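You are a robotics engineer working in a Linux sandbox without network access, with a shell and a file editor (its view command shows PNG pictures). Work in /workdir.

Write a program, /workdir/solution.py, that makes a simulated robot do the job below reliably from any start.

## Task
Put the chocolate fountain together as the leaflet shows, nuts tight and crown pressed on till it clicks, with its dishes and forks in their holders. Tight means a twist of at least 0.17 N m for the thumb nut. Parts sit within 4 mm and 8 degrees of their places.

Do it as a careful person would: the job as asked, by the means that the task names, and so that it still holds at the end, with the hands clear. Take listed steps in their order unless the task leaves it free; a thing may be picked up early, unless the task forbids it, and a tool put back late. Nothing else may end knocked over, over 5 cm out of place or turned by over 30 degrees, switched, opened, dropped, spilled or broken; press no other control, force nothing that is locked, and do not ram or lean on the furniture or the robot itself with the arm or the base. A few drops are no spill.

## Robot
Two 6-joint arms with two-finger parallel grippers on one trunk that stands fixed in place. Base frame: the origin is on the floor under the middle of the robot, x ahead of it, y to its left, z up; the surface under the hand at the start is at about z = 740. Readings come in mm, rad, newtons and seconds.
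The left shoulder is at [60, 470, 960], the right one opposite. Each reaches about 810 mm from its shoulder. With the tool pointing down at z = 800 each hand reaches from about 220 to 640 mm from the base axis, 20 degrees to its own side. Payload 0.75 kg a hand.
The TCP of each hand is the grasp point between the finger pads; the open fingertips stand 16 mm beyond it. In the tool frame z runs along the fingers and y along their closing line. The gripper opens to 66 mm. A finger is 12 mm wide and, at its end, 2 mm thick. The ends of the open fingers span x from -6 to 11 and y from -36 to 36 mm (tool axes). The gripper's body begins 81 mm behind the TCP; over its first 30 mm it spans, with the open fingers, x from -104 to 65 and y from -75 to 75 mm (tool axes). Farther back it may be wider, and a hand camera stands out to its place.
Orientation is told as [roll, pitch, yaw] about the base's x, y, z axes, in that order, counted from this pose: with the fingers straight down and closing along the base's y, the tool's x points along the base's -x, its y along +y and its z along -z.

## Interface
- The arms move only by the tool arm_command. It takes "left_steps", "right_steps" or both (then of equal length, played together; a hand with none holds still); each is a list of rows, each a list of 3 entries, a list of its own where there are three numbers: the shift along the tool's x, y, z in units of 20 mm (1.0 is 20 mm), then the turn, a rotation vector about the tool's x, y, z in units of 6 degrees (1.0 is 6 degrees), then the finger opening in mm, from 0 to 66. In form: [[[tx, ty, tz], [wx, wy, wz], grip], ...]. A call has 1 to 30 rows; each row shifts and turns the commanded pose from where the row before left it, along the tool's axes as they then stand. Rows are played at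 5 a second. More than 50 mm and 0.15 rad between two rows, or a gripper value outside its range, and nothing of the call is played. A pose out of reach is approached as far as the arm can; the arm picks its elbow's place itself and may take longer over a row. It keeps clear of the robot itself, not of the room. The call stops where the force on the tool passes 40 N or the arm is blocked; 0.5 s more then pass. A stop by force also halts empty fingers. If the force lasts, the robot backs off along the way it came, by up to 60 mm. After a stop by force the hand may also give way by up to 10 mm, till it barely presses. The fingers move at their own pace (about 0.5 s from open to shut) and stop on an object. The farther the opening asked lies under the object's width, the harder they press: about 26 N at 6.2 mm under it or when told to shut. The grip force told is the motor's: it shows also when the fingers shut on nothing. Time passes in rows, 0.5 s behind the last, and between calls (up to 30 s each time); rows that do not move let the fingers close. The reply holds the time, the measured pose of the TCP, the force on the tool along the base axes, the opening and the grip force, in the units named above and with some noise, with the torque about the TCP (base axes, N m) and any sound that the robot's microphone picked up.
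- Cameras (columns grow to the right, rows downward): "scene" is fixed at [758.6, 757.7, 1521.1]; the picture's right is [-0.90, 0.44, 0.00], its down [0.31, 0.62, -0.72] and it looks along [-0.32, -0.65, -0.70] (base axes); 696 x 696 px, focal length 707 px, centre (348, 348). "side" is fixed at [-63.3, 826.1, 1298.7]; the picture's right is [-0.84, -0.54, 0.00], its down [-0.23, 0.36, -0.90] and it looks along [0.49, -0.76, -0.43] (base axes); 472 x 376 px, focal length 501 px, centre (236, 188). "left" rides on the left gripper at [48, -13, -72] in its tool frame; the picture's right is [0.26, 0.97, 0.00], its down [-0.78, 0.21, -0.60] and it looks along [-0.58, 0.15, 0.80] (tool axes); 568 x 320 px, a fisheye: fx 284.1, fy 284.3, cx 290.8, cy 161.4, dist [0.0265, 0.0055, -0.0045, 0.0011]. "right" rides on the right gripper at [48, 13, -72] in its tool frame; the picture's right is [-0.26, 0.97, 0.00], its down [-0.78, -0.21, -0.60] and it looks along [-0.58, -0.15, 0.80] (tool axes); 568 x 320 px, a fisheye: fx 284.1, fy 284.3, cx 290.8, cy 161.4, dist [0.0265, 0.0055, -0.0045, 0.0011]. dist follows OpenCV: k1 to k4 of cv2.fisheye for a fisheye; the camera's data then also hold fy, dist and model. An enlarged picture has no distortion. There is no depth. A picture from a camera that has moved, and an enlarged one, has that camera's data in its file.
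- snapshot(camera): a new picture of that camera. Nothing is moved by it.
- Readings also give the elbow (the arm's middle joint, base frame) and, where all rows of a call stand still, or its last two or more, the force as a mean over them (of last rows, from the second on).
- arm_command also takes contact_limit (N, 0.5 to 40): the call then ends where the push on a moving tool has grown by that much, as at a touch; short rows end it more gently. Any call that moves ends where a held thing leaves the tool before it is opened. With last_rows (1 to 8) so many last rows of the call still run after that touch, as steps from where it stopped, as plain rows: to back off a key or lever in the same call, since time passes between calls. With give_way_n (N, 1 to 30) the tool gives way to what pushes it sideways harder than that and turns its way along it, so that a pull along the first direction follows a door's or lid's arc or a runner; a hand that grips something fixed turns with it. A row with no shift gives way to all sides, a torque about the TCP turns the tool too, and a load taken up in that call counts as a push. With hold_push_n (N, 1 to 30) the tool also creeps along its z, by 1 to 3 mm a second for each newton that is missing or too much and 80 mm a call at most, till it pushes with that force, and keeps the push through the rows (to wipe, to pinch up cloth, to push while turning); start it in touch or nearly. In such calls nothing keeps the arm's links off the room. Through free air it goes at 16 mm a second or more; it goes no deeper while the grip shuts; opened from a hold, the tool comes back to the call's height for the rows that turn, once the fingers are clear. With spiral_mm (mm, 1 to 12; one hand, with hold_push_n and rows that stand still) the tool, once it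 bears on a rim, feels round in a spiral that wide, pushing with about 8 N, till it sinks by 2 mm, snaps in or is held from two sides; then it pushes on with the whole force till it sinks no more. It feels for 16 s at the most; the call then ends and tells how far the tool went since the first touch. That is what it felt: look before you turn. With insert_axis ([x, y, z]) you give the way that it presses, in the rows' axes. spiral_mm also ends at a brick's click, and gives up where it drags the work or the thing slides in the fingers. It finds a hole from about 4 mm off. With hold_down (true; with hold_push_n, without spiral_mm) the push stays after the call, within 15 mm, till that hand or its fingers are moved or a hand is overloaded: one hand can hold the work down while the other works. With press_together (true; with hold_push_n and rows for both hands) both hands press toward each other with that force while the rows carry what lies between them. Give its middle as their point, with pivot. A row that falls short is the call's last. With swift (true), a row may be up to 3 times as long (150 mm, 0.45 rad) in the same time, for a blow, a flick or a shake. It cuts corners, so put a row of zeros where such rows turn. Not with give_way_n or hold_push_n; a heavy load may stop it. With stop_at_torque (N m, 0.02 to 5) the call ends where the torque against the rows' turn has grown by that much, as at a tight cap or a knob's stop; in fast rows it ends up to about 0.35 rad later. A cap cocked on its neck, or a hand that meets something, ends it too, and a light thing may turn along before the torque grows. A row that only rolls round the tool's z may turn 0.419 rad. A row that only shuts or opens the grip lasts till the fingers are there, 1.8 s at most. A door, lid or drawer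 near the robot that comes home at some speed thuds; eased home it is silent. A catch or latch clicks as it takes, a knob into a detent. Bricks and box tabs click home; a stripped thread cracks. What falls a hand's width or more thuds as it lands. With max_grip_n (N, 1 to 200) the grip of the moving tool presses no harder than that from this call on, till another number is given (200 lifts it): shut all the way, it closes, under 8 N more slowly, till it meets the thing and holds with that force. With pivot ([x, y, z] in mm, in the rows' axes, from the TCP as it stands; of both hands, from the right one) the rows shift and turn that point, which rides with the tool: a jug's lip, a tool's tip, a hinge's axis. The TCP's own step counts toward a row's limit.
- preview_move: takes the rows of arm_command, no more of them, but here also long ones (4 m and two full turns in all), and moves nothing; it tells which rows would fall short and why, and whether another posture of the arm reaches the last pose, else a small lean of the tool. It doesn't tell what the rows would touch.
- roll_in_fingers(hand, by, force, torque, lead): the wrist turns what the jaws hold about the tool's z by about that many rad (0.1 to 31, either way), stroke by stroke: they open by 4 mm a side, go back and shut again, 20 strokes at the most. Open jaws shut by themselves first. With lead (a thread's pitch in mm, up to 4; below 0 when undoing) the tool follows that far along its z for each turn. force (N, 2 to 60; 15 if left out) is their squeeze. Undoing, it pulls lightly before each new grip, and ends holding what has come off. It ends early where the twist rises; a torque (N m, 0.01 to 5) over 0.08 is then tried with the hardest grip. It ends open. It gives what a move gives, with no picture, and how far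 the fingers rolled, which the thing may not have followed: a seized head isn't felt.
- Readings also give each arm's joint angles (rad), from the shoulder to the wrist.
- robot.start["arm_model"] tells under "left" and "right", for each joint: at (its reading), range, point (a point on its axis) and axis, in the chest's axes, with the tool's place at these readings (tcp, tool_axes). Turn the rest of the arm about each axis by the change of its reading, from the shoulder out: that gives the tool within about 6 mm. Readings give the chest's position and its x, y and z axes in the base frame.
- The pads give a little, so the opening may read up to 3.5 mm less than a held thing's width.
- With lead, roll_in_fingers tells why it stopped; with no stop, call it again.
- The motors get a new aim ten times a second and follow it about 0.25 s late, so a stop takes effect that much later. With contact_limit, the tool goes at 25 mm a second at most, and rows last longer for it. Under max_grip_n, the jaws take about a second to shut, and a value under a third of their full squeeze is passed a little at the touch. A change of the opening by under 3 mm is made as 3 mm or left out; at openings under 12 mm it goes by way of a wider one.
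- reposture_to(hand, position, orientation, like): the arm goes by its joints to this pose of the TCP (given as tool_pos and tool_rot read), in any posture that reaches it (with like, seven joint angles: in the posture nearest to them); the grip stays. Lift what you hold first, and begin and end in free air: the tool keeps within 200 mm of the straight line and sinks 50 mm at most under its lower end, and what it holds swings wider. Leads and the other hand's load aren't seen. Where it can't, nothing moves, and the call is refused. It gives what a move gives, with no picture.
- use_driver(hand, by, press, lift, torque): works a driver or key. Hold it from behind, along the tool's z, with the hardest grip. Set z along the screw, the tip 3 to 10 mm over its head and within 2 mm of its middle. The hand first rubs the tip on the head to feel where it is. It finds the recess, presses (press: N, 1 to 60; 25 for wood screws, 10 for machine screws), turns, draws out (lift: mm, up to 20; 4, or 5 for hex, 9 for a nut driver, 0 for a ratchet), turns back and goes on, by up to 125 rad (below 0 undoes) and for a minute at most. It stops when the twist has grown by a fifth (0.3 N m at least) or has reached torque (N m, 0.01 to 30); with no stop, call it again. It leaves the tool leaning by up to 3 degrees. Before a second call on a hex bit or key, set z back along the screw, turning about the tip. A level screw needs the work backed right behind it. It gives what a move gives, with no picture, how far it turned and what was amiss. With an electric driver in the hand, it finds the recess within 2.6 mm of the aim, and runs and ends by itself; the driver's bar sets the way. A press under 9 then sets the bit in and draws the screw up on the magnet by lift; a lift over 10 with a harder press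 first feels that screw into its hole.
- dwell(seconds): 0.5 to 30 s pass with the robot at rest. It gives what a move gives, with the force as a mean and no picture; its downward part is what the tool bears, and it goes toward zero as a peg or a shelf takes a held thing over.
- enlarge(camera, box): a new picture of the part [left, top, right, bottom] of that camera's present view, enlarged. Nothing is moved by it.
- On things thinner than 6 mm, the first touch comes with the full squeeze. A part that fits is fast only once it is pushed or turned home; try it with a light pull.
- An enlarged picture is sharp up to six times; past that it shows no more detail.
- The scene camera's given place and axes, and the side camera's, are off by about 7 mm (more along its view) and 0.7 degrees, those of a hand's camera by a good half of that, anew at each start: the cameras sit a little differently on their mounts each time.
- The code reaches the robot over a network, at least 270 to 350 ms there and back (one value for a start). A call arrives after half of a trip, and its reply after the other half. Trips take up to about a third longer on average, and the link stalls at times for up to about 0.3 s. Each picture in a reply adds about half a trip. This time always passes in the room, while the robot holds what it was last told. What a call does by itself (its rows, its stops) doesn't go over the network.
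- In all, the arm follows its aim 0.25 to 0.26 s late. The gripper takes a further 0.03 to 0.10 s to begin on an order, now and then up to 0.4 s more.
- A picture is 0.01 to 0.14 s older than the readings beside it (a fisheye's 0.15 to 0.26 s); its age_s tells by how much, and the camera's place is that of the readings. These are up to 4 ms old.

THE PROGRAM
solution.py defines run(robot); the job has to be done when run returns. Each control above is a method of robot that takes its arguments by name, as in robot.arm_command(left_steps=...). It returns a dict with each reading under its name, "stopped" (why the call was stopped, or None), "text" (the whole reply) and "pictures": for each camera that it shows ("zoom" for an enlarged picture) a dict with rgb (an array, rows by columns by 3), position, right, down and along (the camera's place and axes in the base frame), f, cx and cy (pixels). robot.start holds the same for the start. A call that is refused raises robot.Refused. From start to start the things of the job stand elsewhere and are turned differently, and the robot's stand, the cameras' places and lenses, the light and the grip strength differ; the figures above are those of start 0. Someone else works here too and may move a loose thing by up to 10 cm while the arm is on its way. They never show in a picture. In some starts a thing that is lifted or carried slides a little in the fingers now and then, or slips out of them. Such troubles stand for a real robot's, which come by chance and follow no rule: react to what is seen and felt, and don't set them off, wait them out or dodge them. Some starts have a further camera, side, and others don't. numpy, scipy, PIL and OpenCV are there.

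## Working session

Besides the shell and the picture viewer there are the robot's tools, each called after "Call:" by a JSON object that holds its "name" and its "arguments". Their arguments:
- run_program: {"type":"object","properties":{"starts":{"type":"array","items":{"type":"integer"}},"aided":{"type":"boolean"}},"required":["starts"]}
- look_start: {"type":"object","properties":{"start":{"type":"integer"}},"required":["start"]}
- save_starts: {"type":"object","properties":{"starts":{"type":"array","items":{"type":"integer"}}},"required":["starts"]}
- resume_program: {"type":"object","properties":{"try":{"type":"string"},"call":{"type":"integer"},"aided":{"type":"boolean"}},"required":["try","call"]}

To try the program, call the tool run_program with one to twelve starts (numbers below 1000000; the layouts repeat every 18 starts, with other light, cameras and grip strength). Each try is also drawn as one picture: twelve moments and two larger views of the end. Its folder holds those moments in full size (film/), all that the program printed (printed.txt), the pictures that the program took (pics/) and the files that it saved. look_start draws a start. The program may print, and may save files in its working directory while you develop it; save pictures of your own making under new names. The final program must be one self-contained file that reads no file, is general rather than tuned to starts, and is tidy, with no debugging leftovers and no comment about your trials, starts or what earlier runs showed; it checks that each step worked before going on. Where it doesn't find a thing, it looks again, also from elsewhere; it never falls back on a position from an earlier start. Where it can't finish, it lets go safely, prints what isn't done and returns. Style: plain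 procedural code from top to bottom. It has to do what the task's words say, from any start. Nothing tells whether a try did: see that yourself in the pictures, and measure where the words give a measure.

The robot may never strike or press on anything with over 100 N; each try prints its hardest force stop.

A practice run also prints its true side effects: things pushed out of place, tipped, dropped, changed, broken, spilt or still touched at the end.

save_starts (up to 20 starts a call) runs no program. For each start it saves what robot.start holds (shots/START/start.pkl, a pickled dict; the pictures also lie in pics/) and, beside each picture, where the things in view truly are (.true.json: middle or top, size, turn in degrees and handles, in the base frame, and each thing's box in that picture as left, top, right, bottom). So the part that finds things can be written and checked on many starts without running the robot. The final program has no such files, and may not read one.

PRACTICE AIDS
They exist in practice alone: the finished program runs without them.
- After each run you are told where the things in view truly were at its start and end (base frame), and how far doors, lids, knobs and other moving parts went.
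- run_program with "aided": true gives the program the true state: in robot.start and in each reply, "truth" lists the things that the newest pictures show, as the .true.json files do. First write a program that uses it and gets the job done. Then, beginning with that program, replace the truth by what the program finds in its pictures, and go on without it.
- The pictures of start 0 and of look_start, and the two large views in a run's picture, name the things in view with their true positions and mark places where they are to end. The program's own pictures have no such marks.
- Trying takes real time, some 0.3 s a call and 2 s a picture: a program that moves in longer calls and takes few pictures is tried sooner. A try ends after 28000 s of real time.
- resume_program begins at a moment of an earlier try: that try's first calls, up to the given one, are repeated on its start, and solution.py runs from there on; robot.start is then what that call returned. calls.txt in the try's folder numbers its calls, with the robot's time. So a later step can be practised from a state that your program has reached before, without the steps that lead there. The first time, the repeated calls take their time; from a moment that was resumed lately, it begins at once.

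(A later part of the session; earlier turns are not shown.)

```bash
cd /workdir && cat src/85_seating.py src/88_fastening.py src/90_job.py; cat build.py dev/lib.py; ls dev; cat ed.py off.py
```

```text
# ---------------------------------------------------------------- seating a held thing

def difference(pose, start, about):
    """The shift of a point and the turn about it that take one pose to another."""
    move = pose @ inverse(start)
    return np.append(carry(move, about) - about, turn_of(move[:3, :3]))


def measure(thing, goal, hands=()):
    """Refine a thing's pose against the fountain's fixed parts, in all views that show it; tells whether any did."""
    views = views_of(np.vstack([extent(thing, 25), extent(thing, 25, goal)]), hands)
    about, shape = thing["pose"][:3, 3], SHAPES[thing["name"]]
    spread = np.repeat([2, (0.5 if thing["name"] in SLENDER else 2) * RAD], 3)
    weight, pull = np.diag(1 / spread ** 2), np.zeros(6)
    for view in views:
        doubt = 2.5 if view["name"] in HANDS else 0.5
        wobble = [doubt] * 3 + [doubt / 300] * 3
        reaches = np.geomspace(max(doubt, 1.2), max(0.4, 1.5 / px_per_mm(view, about)), 4)
        scene = fit(fixed_parts(thing), np.eye(4), [view], wobble, about, reaches, loose_screens())
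        if scene["found"] < 0.25 and scene["count"] > 100 and view["name"] not in HANDS:
            raise Trouble("the fountain is not where it was")
        if scene["found"] < 0.4:
            say("  scene fails", view["name"], scene["found"], scene["count"])
            scene.update(pose=np.eye(4), cov=np.diag(wobble) ** 2)
        note_scene(view, scene, thing)
        view["pose"] = inverse(scene["pose"]) @ view["pose"]
        view["screens"] = [(s, inverse(scene["pose"]) @ pose) for s, pose in view["screens"]]
        own = fit([(shape, np.eye(4))], thing["pose"], [view], 1.5 * spread, about, np.append(3, reaches), thing_screens(thing))
        note("measure", thing, view, own)
        if own["found"] > 0.45 and own["count"] > 15:
            trust = np.linalg.inv(own["cov"] + scene["cov"])
            weight, pull = weight + trust, pull + trust @ difference(own["pose"], thing["pose"], about)
    thing["pose"] = nudged(thing["pose"], np.linalg.solve(weight, pull), about)
    say("MEASURED", thing["name"], (thing["pose"] - goal)[:3, 3], thing["pose"][:2, 2] / RAD, pull.any())
    return pull.any()


def measure_held(hand, goal):
    thing = arms[hand]["holds"]
    if thing["name"] == "fork":
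        find_swing(hand)
    if measure(thing, goal, [hand]):
        thing["in hand"] = inverse(tool_pose(hand)) @ thing["pose"]
    else:
        find_in_hand(hand)


def tool_for(hand, pose, height=0.0):
    """The tool's pose that puts the held thing some height above a pose."""
    return shifted(pose, EZ * height) @ inverse(arms[hand]["holds"]["in hand"])


def hover(hand, goal, height, slack, tries):
    settle(hand, tool_for(hand, goal, height), slack, arms[hand]["holds"]["in hand"][:3, 3], tries)


def carry_over(hand, goal, descent):
    """Carry the held thing to above a goal; gives the goal, turned about the vertical to suit the arm."""
    thing = arms[hand]["holds"]
    yaws = KINDS[thing["name"]]["yaws"]
    for _ in range(3):
        sat = thing["in hand"]
        costs = costs_round(hand, thing, goal, inverse(sat), descent, release_opening(thing)) + 0.15 * (yaws > 0)
        if thing["name"] in TWOFOLD:
            costs[np.abs(np.sin(yaws)) > 0.01] = np.inf
        if np.isinf(costs.min()):
            raise Trouble("the %s sits badly in the %s hand" % (thing["name"], hand))
        goal = turned(goal, EZ * yaws[costs.argmin()], carry(goal, SHAPES[thing["name"]]["middle"]))
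        travel(hand, angles_for(hand, tool_for(hand, goal, descent)))
        find_in_hand(hand)
        if norm(difference(thing["in hand"], sat, PAD) * np.repeat([1, 60], 3)) < 4:
            break
    return goal


def feel_in(hand, goal, rim, play):
    """Try lightly where a held thing slips over an edge that lies rim above its goal, the likeliest place first."""
    thing = arms[hand]["holds"]
    size = max(play, 0.75)
    places = move_grid((EX, 4, 0.2), (EY, 4, 0.2)) * size
    covers = np.exp(-1.1 * (norm(places[:, None] - places, axis=2) / size) ** 2)
    belief = 1 / (1 + (norm(places, axis=1) / size) ** 2) ** 2.5
    for _ in range(3 if thing["name"] in SLENDER else 5):
        aim = shifted(goal, places[(covers @ belief).argmax()])
        hover(hand, aim, rim + 2 + size, np.clip(play, 0.6, 1.3), 3)
        before = thing["pose"].copy()
        glide(hand, tool_for(hand, aim, rim - 7), 3, free=False)
        off = (thing["pose"] - goal)[:3, 3]
        say("peck aim", (aim - goal)[:2, 3], "hover", (before - goal)[:3, 3], "got", off, force(hand))
        if off[2] < rim - 3:
            return True
        belief *= 1 - 0.8 * np.exp(-(norm((places - off)[:, :2], axis=1) / play) ** 4)
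    return False


def is_seated(thing, goal):
    off, loose = (thing["pose"] - goal)[:3, 3], thing["name"] in SLENDER
    return abs(off[2]) < 2 + loose and norm(off[:2]) < (5 if loose else 2.8) and lean_of(thing["pose"]) < (7.5 if loose else 3.5) * RAD


def seat(hand, goal, descent, rim, play):
    """Bring the held thing from above over an edge that fits it with some play, and down to its goal."""
    thing = arms[hand]["holds"]
    for _ in range(4):
        if thing["name"] == "fork":
            show_fork(hand)
        goal = carry_over(hand, goal, descent)
        measure_held(hand, goal)
        glide(hand, tool_for(hand, goal, rim + 5), 8)
        hover(hand, goal, rim + 5, 1.5, 1)
        measure_held(hand, goal)
        if feel_in(hand, goal, rim, play):
            for _ in range(2):
                glide(hand, tool_for(hand, goal, -3), 4, free=False)
                measure_held(hand, goal)
                if is_seated(thing, goal):
                    return goal
        glide(hand, tool_for(hand, goal, descent), 5, free=False)
        find_in_hand(hand)
    raise Trouble("the %s does not go home" % thing["name"])


def set_down(hand, spot):
    """Park the held thing on the mat or, if it is slender, in a hole."""
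    thing = arms[hand]["holds"]
    if thing["name"] in SLENDER:
        seat(hand, spot, RISE + 5, 40, 2.5)
    else:
        spot = carry_over(hand, spot, 35)
        glide(hand, tool_for(hand, spot, 5), 6)
        hover(hand, spot, 5, 1.5, 1)
        glide(hand, tool_for(hand, spot, -1), 3, free=False)
        thing["pose"] = upright(carry(thing["pose"], SHAPES[thing["name"]]["middle"]) * [1, 1, 0], yaw_of(thing["pose"]))
        thing["in hand"] = inverse(tool_pose(hand)) @ thing["pose"]
    let_go(hand)


# ---------------------------------------------------------------- nuts and crown

STIFFNESS = np.array([200, 260, 260, 80, 110, 15])
NUT_OPEN, NUT_SHUT, NUT_START, TIGHT = 31, 16, 84, 0.18


def nut_grip(nut, heading):
    x, y, z = nut["pose"][:3, 3] + nut.get("nudge", 0)
    return upright((x, y, 0), heading * RAD) @ pinch(34, max(z + 5, 85))


def stroke_headings(hand, nut):
    """The headings of a clockwise stroke, in the gap between the bowl's rim and the tower and within the arm's reach."""
    headings = [h for h in np.arange(23, -24, -2) - 90 * SIDE[hand] if within_range(angles_for(hand, nut_grip(nut, h))) > 0.08]
    if len(headings) < 10:
        raise Trouble("the %s hand cannot turn its nut" % hand)
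    return np.linspace(headings[0], headings[-1], 7)


def swing_round(hand, nut, headings, opening, free=False):
    """Swing the fingers about a nut's axis; gives how far the joints end short of their goal."""
    path = [angles_for(hand, nut_grip(nut, heading)) for heading in headings[1:]]
    follow(hand, path, opening, free, rest=False)
    return path[-1] - arms[hand]["q"]


def stroke(hand, nut, back, forth):
    """Open and swing back, then grip the nut and swing it on; gives the twist that the wrist feels at the end."""
    miss = swing_round(hand, nut, back, NUT_OPEN)
    arms[hand]["aim"] = arms[hand]["aim"] - 0.3 * miss
    m0 = miss_of(hand, nut_grip(nut, back[-1]), CORNER)[0]
    end = swing_round(hand, nut, forth, NUT_SHUT)
    twist = -np.dot(link["reply"][hand + "_wrist_torque"], tool_pose(hand)[:3, 2])
    say('stroke', m0, miss_of(hand, nut_grip(nut, forth[-1]), CORNER)[0], 'w', arms[hand]['width'], 'lag %.1f tw %.2f' % (end[5] * 1000, twist), [x[1] for x in tru('nut') if x[0][2] > 800])
    if abs(arms[hand]["width"] - KINDS["nut"]["width"]) > 3.5:
        raise Trouble("the %s hand has lost hold of its nut" % hand)
    return twist


def find_on_stud(hand, nut):
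    view = look(hand, extent(nut, 6))
    best = seek([view], nut, nut["pose"], across(4), [1.5, 1.5, 1, 0.3 * RAD, 0.3 * RAD, 1e-4], 1.0)
    note("screw", nut, view, best)
    if best["found"] < 0.5:
        raise Trouble("the %s nut is not seen on its stud" % hand)
    nut["pose"] = frame(best["pose"][:3, 3])


def tighten(hand, nut):
    """Run a nut down its stud, stroke by stroke, at last with short ones till the fingers slip; tells whether it felt tight."""
    headings = stroke_headings(hand, nut)
    travel(hand, angles_for(hand, backed(nut_grip(nut, headings[-1]), STAND_OFF)), NUT_OPEN)
    glide(hand, backed(nut_grip(nut, headings[-1]), 20), 8)
    find_on_stud(hand, nut)
    glide(hand, nut_grip(nut, headings[-1]), 5)
    for way in (-1, 1) * 3:
        swing_round(hand, nut, headings[::way], NUT_OPEN, True)
    twists, loaded, home = [], 0, nut["pose"][:3, 3]
    for _ in range(22):
        low, at = nut["pose"][2, 3] < FLANGE_TOP + 1.5, 6
        for start, end in [(0, 3), (1, 4), (2, 5), (3, 6)] if low else [(0, 6)] * 6:
            twists.append(stroke(hand, nut, headings[start:at + 1][::-1], headings[start:end + 1]))
            at = end
        grip_at(hand, NUT_OPEN)
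        find_on_stud(hand, nut)
        nut["nudge"] = np.clip(0.4 * (home - nut["pose"][:3, 3]), -1.2, 1.2) * [1, 1, 0]
        loaded = loaded + 1 if low and np.mean(twists[-4:]) > 0.1 else 0
        tight = loaded >= 2 and sorted(twists[-8:])[-2] > TIGHT
        if tight or loaded >= 6:
            glide(hand, backed(tool_pose(hand), STAND_OFF), 8)
            return tight
    raise Trouble("the %s nut does not run down its stud" % hand)


def press_home(hand, crown):
    """Press on the crown's top with shut fingers, harder and harder, until it clicks."""
    top = carry(crown["pose"], (0, 0, 46))
    out = top - carry(stand_of(hand), SHOULDER[hand])
    R = tool_axes(np.arctan2(out[1], out[0]), 42 * RAD)
    M = frame(top - R @ CORNER, R)
    grip_at(hand, 0)
    travel(hand, angles_for(hand, shifted(M, EZ * 25)))
    glide(hand, shifted(M, EZ * 6), 6)
    settle(hand, shifted(M, EZ * 6), 1, CORNER, 2)
    q = angles_for(hand, M)
    rest = q + lag(hand, q, 0)
    per_newton = -joint_rates(hand, q, carry(links(hand, q)[2], CORNER))[2] / 1000 / STIFFNESS
    for push in (0, 5, 9, 13, 17, 21, 25, 29):
        send(hand, [rest + push * per_newton] * 2)
        say('press', push, carry(tool_pose(hand), CORNER) - top, force(hand))
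        if has_clicked():
            break
    send(hand, [rest + push * per_newton * share for share in (0.7, 0.35, 0)])
    glide(hand, shifted(M, EZ * 30), 8)
    if not has_clicked():
        raise Trouble("the crown does not click")


def has_clicked():
    return "snap" in link["heard"] or "click" in link["heard"]


# ---------------------------------------------------------------- the job

def step(name, on, at, descent, rim, play):
    """A part's place on what carries it; it comes down from descent above, past an edge at rim with some play."""
    return {"name": name, "on": on, "at": at, "descent": descent, "rim": rim, "play": play, "thing": None, "finished": False}


STEPS = [step("bowl", "base", (0, 0, MOTOR_TOP), 35, 22, 0.55), step("tower", "base", (0, 0, MOTOR_TOP + 3), 35, 19, 0.55),
         *[step("nut", "base", (*p, NUT_START), 25, 8, 0.4) for p in STUDS], step("auger", "tower", (0, 0, 2.7), 182, 167, 1.5),
         step("large tier", "tower", (0, 0, 44.2), 158, 36, 1), step("medium tier", "tower", (0, 0, 80.2), 122, 36, 1),
         step("small tier", "tower", (0, 0, 116.2), 86, 33, 1), step("crown", "tower", (0, 0, 160.2), 42, 10, 0.6),
         *[step("dish", "base", (*p, TRAY_TOP), 30, 8, 1.2) for p in RINGS],
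         *[step("fork", "base", (*SOCKETS[k], TRAY_TOP), 55, 40, 2.5) for k in (2, 3, 1, 0)]]


def goal_of(step):
    return frame(carry(named(step["on"])[0]["pose"], step["at"]))


def candidates_for(step):
    """The things that could go to a step's place: any fork, but else the one that lies farthest to its side."""
    survey()
    free = [t for t in named(step["name"]) if not t.get("done")]
    if not free:
        raise Trouble("the %s is not to be found" % step["name"])
    if step["name"] != "fork":
        free = [max(free, key=lambda t: t["pose"][1, 3] * np.sign(step["at"][1]))]
    if step["name"] in TWOFOLD + ("nut",):
        look_from_above(free[0])
    return free


def put_in_place(step):
    """Fetch a part, by way of a parking spot if no hand can do it at once, and seat it."""
    goal, candidates = goal_of(step), candidates_for(step)
    for _ in range(3):
        plan = plan_direct(candidates, goal, step["descent"])
        direct = plan[0] < CRAMPED
        if not direct:
            plan = plan_relay(candidates, goal, step["descent"])
        if plan[0] >= CRAMPED:
            break
        _, grasp, spot, hand, thing = plan
        say("PLAN", step["name"], hand, "direct" if direct else "relay", "%.1f" % plan[0], thing["pose"][:3, 3], spot[:3, 3])
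        if thing["name"] in SLENDER:
            park(OTHER[hand])
            find_lean(thing)
        take(hand, thing, grasp)
        if direct:
            link["heard"] = ""
            goal = seat(hand, goal, step["descent"], step["rim"], step["play"])
            let_go(hand)
            if thing["name"] == "fork":
                find_lean(thing, [hand])
            measure(thing, goal, [hand])
            if not is_seated(thing, goal):
                raise Trouble("the %s has not stayed in its place" % thing["name"])
            thing.update(done=True, landmark=thing["name"] in TWOFOLD)
            step.update(thing=thing, hand=hand)
            return
        set_down(hand, spot)
        candidates = [thing]
    raise Trouble("no hand can bring the %s to its place" % step["name"])


def work_on(step):
    follow_base()
    if step["thing"] is None:
        put_in_place(step)
        checkpoint("%02dp" % [s is step for s in STEPS].index(True))
    if step["name"] == "nut":
        hand = "left" if step["at"][1] > 0 else "right"
        if not tighten(hand, step["thing"]):
            print("The %s nut is as tight as the fingers can make it, which may be too little." % hand)
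        park(hand)
        follow_base()
        for name in TWOFOLD:
            measure(named(name)[0], named(name)[0]["pose"])
    if step["name"] == "crown" and not has_clicked():
        press_home(step["hand"], step["thing"])
    park(step["hand"])
    step["finished"] = True


def free_hand(hand):
    """After a mishap: put down what a hand still holds, draw it back and park it."""
    arm = arms[hand]
    thing = arm["holds"]
    if thing is not None and not is_holding(hand):
        arm["holds"] = None
        forget(thing)
    elif thing is not None:
        spots = [frame(thing["taken from"][:3, 3])] if thing["name"] in SLENDER else free_spots(thing)
        costs = [costs_round(hand, thing, spot, inverse(thing["in hand"]), RISE, release_opening(thing)).min() for spot in spots]
        set_down(hand, spots[int(np.argmin(costs))])
    if clearance(hand, arm["q"], riding_points(hand), obstacles(hand)) < 15:
        grip_at(hand, max(arm["width"] + 7, 33))
        glide(hand, backed(tool_pose(hand), 50), 8)
    park(hand)


def clear_hands():
    for hand in arms:
        for _ in range(3):
            try:
                free_hand(hand)
                break
            except Trouble as trouble:
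                print("While clearing the %s hand: %s" % (hand, trouble))


def assemble():
    for step in STEPS:
        for _ in range(6):
            try:
                if not step["finished"]:
                    work_on(step)
                    checkpoint("%02d" % [s is step for s in STEPS].index(True))
                break
            except Trouble as trouble:
                say("TROUBLE", trouble)
                clear_hands()
        else:
            return


def run(robot):
    try:
        get_bearings(robot)
        checkpoint("cal")
        assemble()
    except Trouble as trouble:
        print("Stopped:", trouble)
    clear_hands()
    undone = [step["name"] for step in STEPS if not step["finished"]]
    print("Not done: " + ", ".join(undone) if undone else "The fountain is complete.")
import glob,sys,base64,os
s=''.join(open(f).read() for f in sorted(glob.glob('src/*.py')))
if len(sys.argv)>1:
    s+='\n\n'+open('dev/lib.py').read()
    for a in sys.argv[1:]:
        if a.endswith('.pkl'): s+='\nSTATE=%r\n'%base64.b64encode(open(a,'rb').read())
        else: s+='\n\n'+open(f'dev/{a}.py').read()
open('solution.py','w').write(s)
compile(s,'solution.py','exec')
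import pickle, time, os, sys, base64, re
np.set_printoptions(suppress=True, linewidth=200, precision=2)
DEV = {'n': 0, 'calls': 0, 'views': [], 'verbose': False}
def now(): return link['reply']['time_s']
class Enough(BaseException): pass
def say(*a):
    print('[%.0f]' % now(), *a)
    if a[0] == 'TROUBLE':
        DEV['troubles'] = DEV.get('troubles', 99) - 1
        if DEV['troubles'] < 0: checkpoint('trouble'); raise Enough
def ptxt(M): return '%s lean %s yaw %.2f' % (M[:3, 3], M[:2, 2] / RAD, yaw_of(M) / RAD)
def draw(im, uvs, col=(0, 255, 0)):
    for p in uvs:
        if abs(p[0]) < 5000 and abs(p[1]) < 5000: cv2.circle(im, (int(round(p[0] * 16)), int(round(p[1] * 16))), 12, col, -1, cv2.LINE_AA, 4)
    return im
def snap(view, parts, tag, screens=()):
    im = (255 * (view['rgb'] / 255) ** 0.75).astype(np.uint8)
    for k, (s, M) in enumerate(parts): draw(im, seen_edges(view, s, M, list(screens) + [p for i, p in enumerate(parts) if i != k])[1])
    DEV['n'] += 1; os.makedirs('ov', exist_ok=True)
    cv2.imwrite('ov/%03d_%s_%s.jpg' % (DEV['n'], view.get('name'), tag.replace(' ', '_')), im[..., ::-1])
_look = look
def look(name, points=None):
    v = _look(name, points)
    if v is not None:
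        v['id'] = len(DEV['views'])
        DEV['views'].append({'id': v['id'], 't': now(), 'name': name, 'png': cv2.imencode('.png', v['rgb'])[1], 'view': {k: x for k, x in v.items() if k not in ('rgb', 'soft')},
                             'things': [(t['name'], t['pose'].copy()) for t in things]})
    return v
_find_camera = find_camera
def find_camera(view, doubt):
    b = _find_camera(view, doubt)
    if b and not DEV['verbose']: pass
    elif b: say('cam', view['name'], 'v%d' % view['id'], 'found %.2f n %d' % (b['found'], b['count']), 'shift', carry(b['pose'], [0, 0, 70]) - [0, 0, 70], turn_of(b['pose'][:3, :3]) / RAD)
    else: say('cam', view['name'], 'v%d' % view['id'], 'FAILED')
    snap(view, fixed_parts(), 'cam', loose_screens())
    return b
class Counting:
    def __init__(s, robot): s.r = robot; s.start = robot.start; s.Refused = robot.Refused
    def __getattr__(s, k):
        f = getattr(s.r, k)
        def g(**kw):
            r = f(**kw); DEV['calls'] += 1
            odd = [l for l in r['text'].split('\n') if l and not re.match(r'(time_s|left_|right_|chest |(left|right) joints allow|truth|stopped)', l)]
            if odd and k not in ('enlarge', 'snapshot'): print('   TEXT', [l[:160] for l in odd], [x for x in r if not re.match('left|right|chest|time_s|text|stopped|pictures|truth', x)])
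            return r
        return g
def checkpoint(tag):
    cams = {k: {a: b for a, b in v.items() if not isinstance(a, tuple) and a != 'soft'} for k, v in cameras.items()}
    pickle.dump((arms, things, cams, DEV['calls'], link['reply']['time_s'], STEPS, link['heard']), open('cp_%s.pkl' % tag, 'wb')); say('CHECKPOINT', tag, 'call', DEV['calls'])
def restore(robot, path):
    a, t, c, n, _, *more = pickle.load(open(path, 'rb'))
    if more:
        for mine, old in zip(STEPS, more[0]): mine.update({k: v for k, v in old.items() if k in ('thing', 'finished', 'hand')})
        link['heard'] = more[1]
    arms.update(a); things.extend(t); cameras.update(c); link['robot'] = robot; DEV['calls'] = n
    link['reply'] = {'time_s': _}
NAMES = {'fountain bowl': 'bowl', 'fountain tower': 'tower', 'fountain auger': 'auger', 'large fountain tier': 'large tier', 'medium fountain tier': 'medium tier',
         'small fountain tier': 'small tier', 'sprinkle dish': 'dish', 'dipping fork': 'fork', 'thumb nut': 'nut', 'fountain crown': 'crown'}
def things_from_truth(start):
    import json, glob
    T = {}
    for f in glob.glob('/workdir/shots/%d/pics/*.true.json' % (start % 18)):
        for x in json.load(open(f))['things']: T[x['name'], tuple(x['centre'])] = x
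    B = np.array([x['centre'] for x in T.values() if x['name'] == 'fountain base'][0], float); B[2] = 752
    for x in T.values():
        if x['name'] in NAMES:
            n = NAMES[x['name']]; p = np.array(x['centre']) - B; p[2] = 0
            things.append({'name': n, 'pose': upright(p, (x['yaw'] + 90) * RAD)})
job = run
def run(robot):
    try: main(Counting(robot))
    except Enough: print('ENOUGH')
    finally: pickle.dump(DEV['views'], open('views.pkl', 'wb'))
def rep(tag, thing, vb):
    view, b = vb
    say(tag, view['name'], 'v%d' % view['id'], 'found %.2f n %d' % (b['found'], b['count']), ptxt(b['pose']), 'sd', np.sqrt(np.diag(b['cov']))[:3], np.sqrt(np.diag(b['cov']))[3:] / RAD)
    snap(view, [(SHAPES[thing['name']], b['pose'])], tag, thing_screens(thing))
def force(h): return np.array(link['reply'][h + '_ft_force'])
def note(tag, thing, view, b): rep(tag + ' ' + thing['name'], thing, (view, b))
def ext(t, cam='scene'):
    v = look(cam, extent(t, 15)); rep('ext', t, (v, fit([(SHAPES[t['name']], np.eye(4))], t['pose'], [v], [3, 3, 3, .05, .05, .05], screens=thing_screens(t))))
def note_scene(view, b, thing):
    c = thing['pose'][:3, 3]
    say('  scene', view['name'], 'found %.2f n %d' % (b['found'], b['count']), carry(b['pose'], c) - c, 'sd', np.sqrt(np.diag(b['cov']))[:3])
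    snap(view, [(s, b['pose'] @ M) for s, M in fixed_parts(thing)], 'scene', loose_screens())
def brief(on=True):
    global note, note_scene
    def note(tag, thing, view, b):
        if tag != 'measure' or b['found'] < .6: say(tag, thing['name'], view['name'], 'o%d %.2f n%d' % (DEV['n'] + 1, b['found'], b['count']), ptxt(b['pose']))
        snap(view, [(SHAPES[thing['name']], b['pose'])], tag, thing_screens(thing))
    def note_scene(view, b, thing): pass
def tq(h): return np.array(link['reply'][h+'_wrist_torque'])
def heading_of(M): return np.arctan2(-M[0,1],M[1,1])
def tru(name):
    return [{k:v for k,v in x.items() if k not in('box','name','size')} for x in link['reply'].get('truth',[]) if name in x['name']]
def tru(name):
    return [(x['centre'], x['yaw'], x['tilt'], x['foot_top_z']) for x in link['reply'].get('truth',[]) if name in x['name']]
def jt(h):
    q=arms[h]['q'];M=links(h,q)[2];J=joint_rates(h,q,M[:3,3]);r=link['reply']
    return J[:3].T@np.array(r[h+'_ft_force'])/1000+J[3:].T@np.array(r[h+'_wrist_torque'])
d1.py
d2.py
d3.py
d4.py
d5.py
d6.py
d7.py
full.py
lib.py
noside.py
probe.py
res.py
x1.py
x2.py
x3.py
def sub(f,a,b):
    import glob
    f=glob.glob('src/%s*'%f)[0] if '/' not in f else f
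    s=open(f).read(); assert s.count(a)==1,(f,a,s.count(a))
    open(f,'w').write(s.replace(a,b))
def func(f,name,new):
    import glob,re
    f=glob.glob('src/%s*'%f)[0] if '/' not in f else f
    s=open(f).read(); a=s.index('def %s('%name); m=re.search(r'\n\n\n(?=\S)',s[a:]); b=a+m.start()+1 if m else len(s)
    open(f,'w').write(s[:a]+new.strip('\n')+'\n'+s[b:] if new.strip() else s[:a]+s[b+2:])
# offline helpers: fake calibrated arms
exec(open('geo0.py').read())
def fake(base=(515,30)):
    for hand in HANDS:
        m=frame([48.4,-13.1*SIDE[hand],-72.5],turn(np.array([-31.14,-23.87,72.47] if hand=='left' else [-25.83,-33.38,100.84])*RAD))
        arms[hand]={"stand":frame((-base[0],-base[1],-752)),"errors":np.zeros(22),"cov":np.diag(ERROR_SPREAD**2),"grip":66.,"holds":None,"mount":m,"q":PARKED[hand],"width":66.,
        "sag": np.array([0, -0.026, -0.012, 0, 0, 0]), "rub": np.array([0.003, 0.021, 0.011, 0.003, 0.003, 0.003])}
    things.clear();things.extend({"name": name, "pose": frame(p), "landmark": True} for name, p in (("base", (0, 0, 0)), ("rack", (145, 0, 0))))
NAMES = {'fountain bowl': 'bowl', 'fountain tower': 'tower', 'fountain auger': 'auger', 'large fountain tier': 'large tier', 'medium fountain tier': 'medium tier',
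         'small fountain tier': 'small tier', 'sprinkle dish': 'dish', 'dipping fork': 'fork', 'thumb nut': 'nut', 'fountain crown': 'crown'}
def layout(s):
    T=truth(s);B=np.array([x['centre'] for x in T if x['name']=='fountain base'][0],float);B[2]=752;fake(B[:2])
    for x in T:
        if x['name'] in NAMES:
            p=np.array(x['centre'])-B;p[2]=0 if p[0]>-214 else -12
            things.append({'name':NAMES[x['name']],'pose':upright(p,(x['yaw']+90)*RAD)})
def load_views(run):
    out=[]
    for d in pickle.load(open(run+'/views.pkl','rb')):
        rgb=cv2.imdecode(d['png'],-1);v=dict(d['view'],rgb=rgb,soft=16*np.sqrt(cv2.GaussianBlur(rgb.astype(np.float32),(0,0),0.9)+12),things=d['things'],t=d['t']);out.append(v)
    return out
def overlay(v,parts,screens=(),gam=.75):
    im=(255*(v['rgb']/255)**gam).astype(np.uint8)
    for k,(s,M) in enumerate(parts): draw(v,seen_edges(v,s,M,list(screens)+[p for i,p in enumerate(parts) if i!=k])[1],im)
    return im
def iter_views(run,keep=lambda d:True):
    for d in pickle.load(open('runs/'+run+'/views.pkl','rb')):
        if keep(d):
            rgb=cv2.imdecode(d['png'],-1);yield dict(d['view'],rgb=rgb,soft=16*np.sqrt(cv2.GaussianBlur(rgb.astype(np.float32),(0,0),0.9)+12),things=d['things'],t=d['t'])
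def cp(p):
    a,t,c,n,_,*more=pickle.load(open('runs/'+p+'.pkl','rb'));arms.update(a);things[:]=t;cameras.update(c);return more
def set_things(v): things[:]=[{'name':n,'pose':p,'landmark':n in('base','rack') or (n in TWOFOLD and norm(p[:2,3])<3 and p[2,3]<75)} for n,p in v['things']]
```

```bash
cd /workdir && cat dev/full.py dev/res.py dev/noside.py dry.py ovs.py; ls runs | tail -15; du -sh runs; df -h /workdir | tail -1; nproc
```

```text
brief()
def main(robot):
    DEV['troubles'] = 3
    job(robot)
brief()
def main(robot):
    import json
    cfg = json.load(open('/workdir/resume.json'))
    restore(robot, cfg['cp']); read(robot.start) if 'left_tool_pos' in robot.start else None
    if 'exec' in cfg: exec(open(cfg['exec']).read(), globals())
    DEV['troubles'] = cfg.get('troubles', 0)
    del STEPS[cfg.get('last', 99) + 1:]
    try: assemble()
    finally: checkpoint('end')
    if cfg.get('clear', True): clear_hands()
    print('undone', [s['name'] for s in STEPS if not s['finished']])
cameras['side']['known']=False
exec(open('off.py').read())
def say(*a):
    if a[0] in('PLAN','TROUBLE'): print('  ',*a)
def note(*a):pass
def checkpoint(t):pass
def force(h):return 0
CL={'min':99}
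def send(hand,aims,grips=None):
    a=arms[hand];a['aim']=a['q']=np.array(aims[-1])
    if grips is not None: a['width']=a['grip']=float(np.ravel(grips)[-1])
    if a['holds'] is not None: a['holds']['pose']=tool_pose(hand)@a['holds']['in hand'];a['width']=KINDS[a['holds']['name']]['width']
    CL['rows']=CL.get('rows',0)+len(aims)+4
def lag(*a):return 0
def look_closely(h,t,d):CL['t']=t
def grip_at(h,o,f=200):
    arms[h]['width']=o if o else KINDS[CL['t']['name']]['width'];return arms[h]['width']
def find_in_hand(h):pass
def find_lean(t,h=()):pass
def show_fork(h):pass
def find_swing(h):return True
def reposture(h,q):pass
def tru(n):return []
def survey():pass
def follow_base():pass
def measure(t,g,h=()):
    if not any(arms[k]['holds'] is t for k in HANDS): t['pose']=g.copy()
    return True
def is_seated(t,g):return True
def look(*a):return None
def look_from_above(t):pass
def grey_patches(*a):return []
def seek(v,t,p,*a,**k):return {'pose':p,'found':1,'count':99}
def best_yaw(v,t,p):return p
def accept(*a):pass
def tighten(hand,nut):
    H=stroke_headings(hand,nut);travel(hand, angles_for(hand, backed(nut_grip(nut, H[-1]), STAND_OFF)), NUT_OPEN);nut['pose'][2,3]=78;print('   strokes',H[[0,-1]])
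def has_clicked():
    CL['c']=not CL.get('c',True);return CL['c']
_ph=press_home
def press_home(h,c):
    global has_clicked
    k=has_clicked;has_clicked=lambda:True
    try:_ph(h,c)
    finally:has_clicked=k
for s in eval(sys.argv[1]):
    layout(s);t0=time.time();CL['rows']=0;print('start',s)
    T=truth(s);B=np.array([x['centre'] for x in T if x['name']=='fountain base'][0],float);B[2]=752
    for x in T:
        if x['name']=='thumb nut' and x['tilt']>10:
            c=np.array(x['centre'])-B;n=min(named('nut'),key=lambda t:norm(t['pose'][:2,3]-c[:2]));R=turn(-EY*x['tilt']*RAD);n['pose']=frame(c-R@[0,0,7],R)
    for t in things:
        if t['name'] in SLENDER: t['pose']=frame(t['pose'][:3,3])
    for st in STEPS: st.update(thing=None,finished=False)
    del STEPS[int(sys.argv[2]) if len(sys.argv)>2 else 99:]
    assemble();clear_hands()
    print(' undone',[st['name'] for st in STEPS if not st['finished']],'%.0fs'%(time.time()-t0),'rows',CL['rows'])
import sys,glob,cv2,os
from show import show
run=sorted(glob.glob('runs/%s*'%sys.argv[1]))[0] if sys.argv[1]!='-' else sorted(glob.glob('runs/*'))[-1]
fs=sorted(glob.glob(run+'/ov/*.jpg'))
if len(sys.argv)<3: print(*[os.path.basename(f) for f in fs]);sys.exit()
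idx=list(eval(sys.argv[2]));fs=[f for i in idx for f in fs if int(os.path.basename(f)[:3])==i]
show([cv2.imread(f)[...,::-1] for f in fs],'pics/m1.png',int(sys.argv[3]),int(sys.argv[4]) if len(sys.argv)>4 else None,1,[os.path.basename(f)[:-4] for f in fs])
035_start1
035_start8
036_start8
037_start105
037_start20
037_start24
037_start26
037_start39
037_start45
037_start46
037_start58
037_start65
037_start77
037_start85
037_start97
5.8G	runs
/dev/vda        252G  7.3G   74G   9% /
2
```

```bash
cd /workdir && for s in 105 24 46 65 26 97 58 39 45 77; do echo "== $s"; grep -h -E "TROUBLE|While|ENOUGH|complete|Not done" runs/037_start$s/printed.txt | cut -c1-200 | head -8; done; ls runs/037_start105
```

```text
== 105
[120] TROUBLE the left arm was stopped in row 16 (left hand): the held thing left the tool; the commanded pose is now the measured one
While clearing the left hand: the bowl is not seen in the left hand
While clearing the left hand: the bowl is not seen in the left hand
While clearing the left hand: the bowl is not seen in the left hand
[148] TROUBLE the bowl is not where it was
While clearing the left hand: the bowl is not seen in the left hand
While clearing the left hand: the bowl is not seen in the left hand
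While clearing the left hand: the bowl is not seen in the left hand
== 24
[116] TROUBLE the bowl is not seen in the left hand
While clearing the left hand: the bowl is not seen in the left hand
While clearing the left hand: the bowl is not seen in the left hand
While clearing the left hand: the bowl is not seen in the left hand
[146] TROUBLE the bowl is not where it was
While clearing the left hand: the bowl is not seen in the left hand
While clearing the left hand: the bowl is not seen in the left hand
While clearing the left hand: the bowl is not seen in the left hand
== 46
[1124] TROUBLE the right arm was out of reach
[1524] TROUBLE the left arm was stopped in row 10 (left hand): the held thing left the tool; the commanded pose is now the measured one
[1836] TROUBLE the dish is not to be found
[1924] TROUBLE the dish is not to be found
ENOUGH
== 65
[102] TROUBLE the bowl is not where it was
[144] TROUBLE the left arm was stopped in row 6 (left hand): the held thing left the tool; the commanded pose is now the measured one
While clearing the left hand: the bowl is not seen in the left hand
While clearing the left hand: the bowl is not seen in the left hand
While clearing the left hand: the bowl is not seen in the left hand
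[169] TROUBLE the bowl is not where it was
While clearing the left hand: the bowl is not seen in the left hand
While clearing the left hand: the bowl is not seen in the left hand
== 26
[114] TROUBLE the left arm was stopped in row 9 (left hand): the held thing left the tool; the commanded pose is now the measured one
While clearing the left hand: the bowl is not seen in the left hand
While clearing the left hand: the bowl is not seen in the left hand
While clearing the left hand: the bowl is not seen in the left hand
[139] TROUBLE the bowl is not where it was
While clearing the left hand: the bowl is not seen in the left hand
While clearing the left hand: the bowl is not seen in the left hand
While clearing the left hand: the bowl is not seen in the left hand
== 97
[2123] TROUBLE the left arm did not get to its goal
[2254] TROUBLE the fork is not where it was
[2277] TROUBLE the fork is not where it was
[2300] TROUBLE the fork is not where it was
ENOUGH
== 58
[1361] TROUBLE the right arm was stopped in row 6 (right hand): the held thing left the tool; the commanded pose is now the measured one
[1927] TROUBLE the fork is not where it was
[1952] TROUBLE the fork is not where it was
[1978] TROUBLE the fork is not where it was
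ENOUGH
== 39
[1202] TROUBLE the right arm was stopped in row 10 (right hand): the force on the tool passed its limit at 40 N (the readings are from after the stop); the commanded pose is now the measured one
[1239] TROUBLE there is no free way for the right arm
While clearing the right hand: there is no free way for the right arm
While clearing the right hand: there is no free way for the right arm
While clearing the right hand: there is no free way for the right arm
[1239] TROUBLE there is no free way for the right arm
While clearing the right hand: there is no free way for the right arm
While clearing the right hand: there is no free way for the right arm
== 45
[1738] TROUBLE the right arm was stopped in row 6 (right hand): the arm was blocked; the commanded pose is now the measured one
While clearing the right hand: the right arm was stopped in row 6 (right hand): the held thing left the tool; the commanded pose is now the measured one
[2100] TROUBLE the fork is not to be found
[2100] TROUBLE the fork is not to be found
[2100] TROUBLE the fork is not to be found
ENOUGH
== 77
[106] TROUBLE the bowl is not where it was
[995] TROUBLE the right arm was stopped in row 6 (right hand): the held thing left the tool; the commanded pose is now the measured one
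[1607] TROUBLE the right nut does not run down its stud
[2236] TROUBLE the right nut does not run down its stud
ENOUGH
calls.txt
cp_cal.pkl
cp_trouble.pkl
film
film.png
ov
pics
printed.txt
solution.py
views.pkl
```

```bash
cd /workdir && for s in 105 24 65 26; do echo "== $s"; grep -n -v TEXT runs/037_start$s/printed.txt | cut -c1-170 | sed -n '1,14p'; done; sed -n 28,48p runs/037_start105/calls.txt | cut -c1-200
```

```text
== 105
1:[77] CHECKPOINT cal call 29
2:[77] BASE 0.76 1294 [0.05 0.03 0.  ] lean [-0. -0.] yaw -0.00
3:[94] above bowl left o11 0.90 n301 [ 59.81 358.2   -0.16] lean [-0.07 -0.14] yaw 125.04
4:[94] PLAN bowl left direct 1.4 [ 59.81 358.2   -0.16] [ 0.  0. 70.]
5:[103] close bowl left o12 0.94 n159 [ 60.32 358.11  -0.08] lean [-0.03 -0.16] yaw 125.02
6:[106] close bowl left o13 0.93 n139 [ 60.22 358.11  -0.33] lean [-0.02 -0.17] yaw 125.05
7:[112] miss [ 0.88 -1.01  0.76] width 1.5
8:[115] held bowl left o14 0.84 n112 [ 66.18 359.93  45.82] lean [ 0.06 -1.82] yaw 128.20
10:[120] TROUBLE the left arm was stopped in row 16 (left hand): the held thing left the tool; the commanded pose is now the measured one
11:[129] held bowl left o15 0.17 n76 [  3.54 418.33  46.63] lean [2.71 9.88] yaw 160.68
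12:[129] held bowl left o16 0.19 n69 [  4.08 419.17  51.58] lean [ 7.8  12.38] yaw 162.20
13:While clearing the left hand: the bowl is not seen in the left hand
14:[136] held bowl left o17 0.18 n73 [  2.45 420.49  48.22] lean [ 3.27 10.73] yaw 160.15
15:[136] held bowl left o18 0.20 n70 [  0.08 418.9   54.91] lean [ 6.12 11.83] yaw 158.80
== 24
1:[78] CHECKPOINT cal call 29
2:[78] BASE 0.77 1194 [ 0.04  0.01 -0.  ] lean [0. 0.] yaw -0.00
3:[97] above bowl left o11 0.83 n291 [102.86 325.57  -0.22] lean [-0.11  0.13] yaw 101.51
4:[97] PLAN bowl left direct 1.7 [102.86 325.57  -0.22] [ 0.  0. 70.]
5:[104] close bowl left o12 0.83 n249 [102.47 325.63  -0.61] lean [-0.13  0.17] yaw 101.57
6:[107] close bowl left o13 0.79 n181 [102.38 325.19  -0.59] lean [-0.06  0.09] yaw 101.62
7:[113] miss [-0.08  0.31  1.05] width 3.0
8:[116] held bowl left o14 0.26 n110 [ 95.7  328.42  46.69] lean [-1.01  1.76] yaw 104.35
9:[116] held bowl left o15 0.31 n139 [ 95.95 322.28  23.26] lean [6.1  5.29] yaw 102.32
10:[116] TROUBLE the bowl is not seen in the left hand
11:[122] held bowl left o16 0.37 n129 [ 93.48 387.34  14.25] lean [5.87 6.  ] yaw 104.05
12:[122] held bowl left o17 0.80 n137 [ 95.14 385.9   12.33] lean [5.16 7.37] yaw 102.11
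13:[125] held bowl left o18 0.31 n155 [ 95.87 387.27  14.51] lean [4.38 6.48] yaw 103.44
14:[125] held bowl left o19 0.31 n160 [ 96.56 386.94  12.61] lean [6.25 5.33] yaw 102.41
== 65
1:[49] cam right v10 FAILED
2:[76] CHECKPOINT cal call 29
3:[76] BASE 0.76 1260 [-0.01 -0.06  0.  ] lean [-0. -0.] yaw -0.00
4:[92] above bowl left o11 0.90 n291 [ 51.4  362.29  -0.24] lean [-0.16  0.09] yaw 158.95
5:[92] PLAN bowl left direct 1.1 [ 51.4  362.29  -0.24] [ 0.  0. 70.]
6:[100] close bowl left o12 0.93 n155 [ 51.3  362.6   -0.58] lean [-0.12  0.08] yaw 158.99
7:[102] close bowl left o13 0.13 n138 [ 55.94 358.42  -0.37] lean [-0.12  0.13] yaw 152.25
8:[102] TROUBLE the bowl is not where it was
9:[110] BASE 0.76 1255 [0.01 0.04 0.  ] lean [-0. -0.] yaw -0.00
10:[118] above bowl left o14 0.92 n288 [ -9.54 380.98  -0.2 ] lean [-0.16  0.23] yaw 159.30
11:[118] PLAN bowl left direct 1.1 [ -9.54 380.98  -0.2 ] [ 0.  0. 70.]
12:[125] close bowl left o15 0.94 n161 [-10.07 382.08  -0.72] lean [-0.06  0.16] yaw 159.22
13:[128] close bowl left o16 0.94 n146 [-10.   381.99  -0.87] lean [-0.04  0.12] yaw 159.26
14:[137] miss [-0.22 -0.19 -0.33] width 1.8
== 26
1:[79] CHECKPOINT cal call 29
2:[79] BASE 0.73 1267 [-0.04  0.04 -0.  ] lean [-0.  0.] yaw 0.01
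3:[93] above bowl left o11 0.90 n289 [ 81.84 327.51  -1.25] lean [0.1  0.06] yaw 21.11
4:[93] PLAN bowl left direct 1.2 [ 81.84 327.51  -1.25] [ 0.  0. 70.]
5:[102] close bowl left o12 0.90 n167 [ 80.86 327.59  -1.37] lean [0.22 0.09] yaw 20.89
6:[105] close bowl left o13 0.83 n120 [ 80.67 327.18  -1.7 ] lean [0.26 0.16] yaw 20.98
7:[111] miss [0.89 0.54 0.23] width 1.8
8:[114] TROUBLE the left arm was stopped in row 9 (left hand): the held thing left the tool; the commanded pose is now the measured one
9:[120] held bowl left o14 0.22 n117 [ 47.8  395.3   48.83] lean [-4.37  6.08] yaw 26.86
10:[120] held bowl left o15 0.19 n114 [ 46.17 395.24  50.35] lean [2.17 8.8 ] yaw 27.30
11:While clearing the left hand: the bowl is not seen in the left hand
12:[126] held bowl left o16 0.22 n119 [ 47.48 396.7   49.48] lean [-4.87  5.08] yaw 27.39
13:[126] held bowl left o17 0.23 n110 [ 45.23 394.25  54.2 ] lean [-1.35  7.  ] yaw 25.97
14:While clearing the left hand: the bowl is not seen in the left hand
28 75.6 s arm_command
29 76.6 s reposture_to
30 76.9 s enlarge
31 77.4 s enlarge
32 78.0 s enlarge
33 83.8 s enlarge
34 86.9 s enlarge
35 88.5 s enlarge
36 89.3 s enlarge
37 94.1 s arm_command
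38 94.4 s enlarge
39 103.0 s arm_command
40 103.3 s enlarge
41 106.0 s arm_command
42 106.3 s enlarge
43 108.7 s arm_command
44 110.5 s arm_command
45 111.7 s arm_command
46 114.9 s arm_command
47 115.2 s enlarge
48 120.3 s arm_command
```

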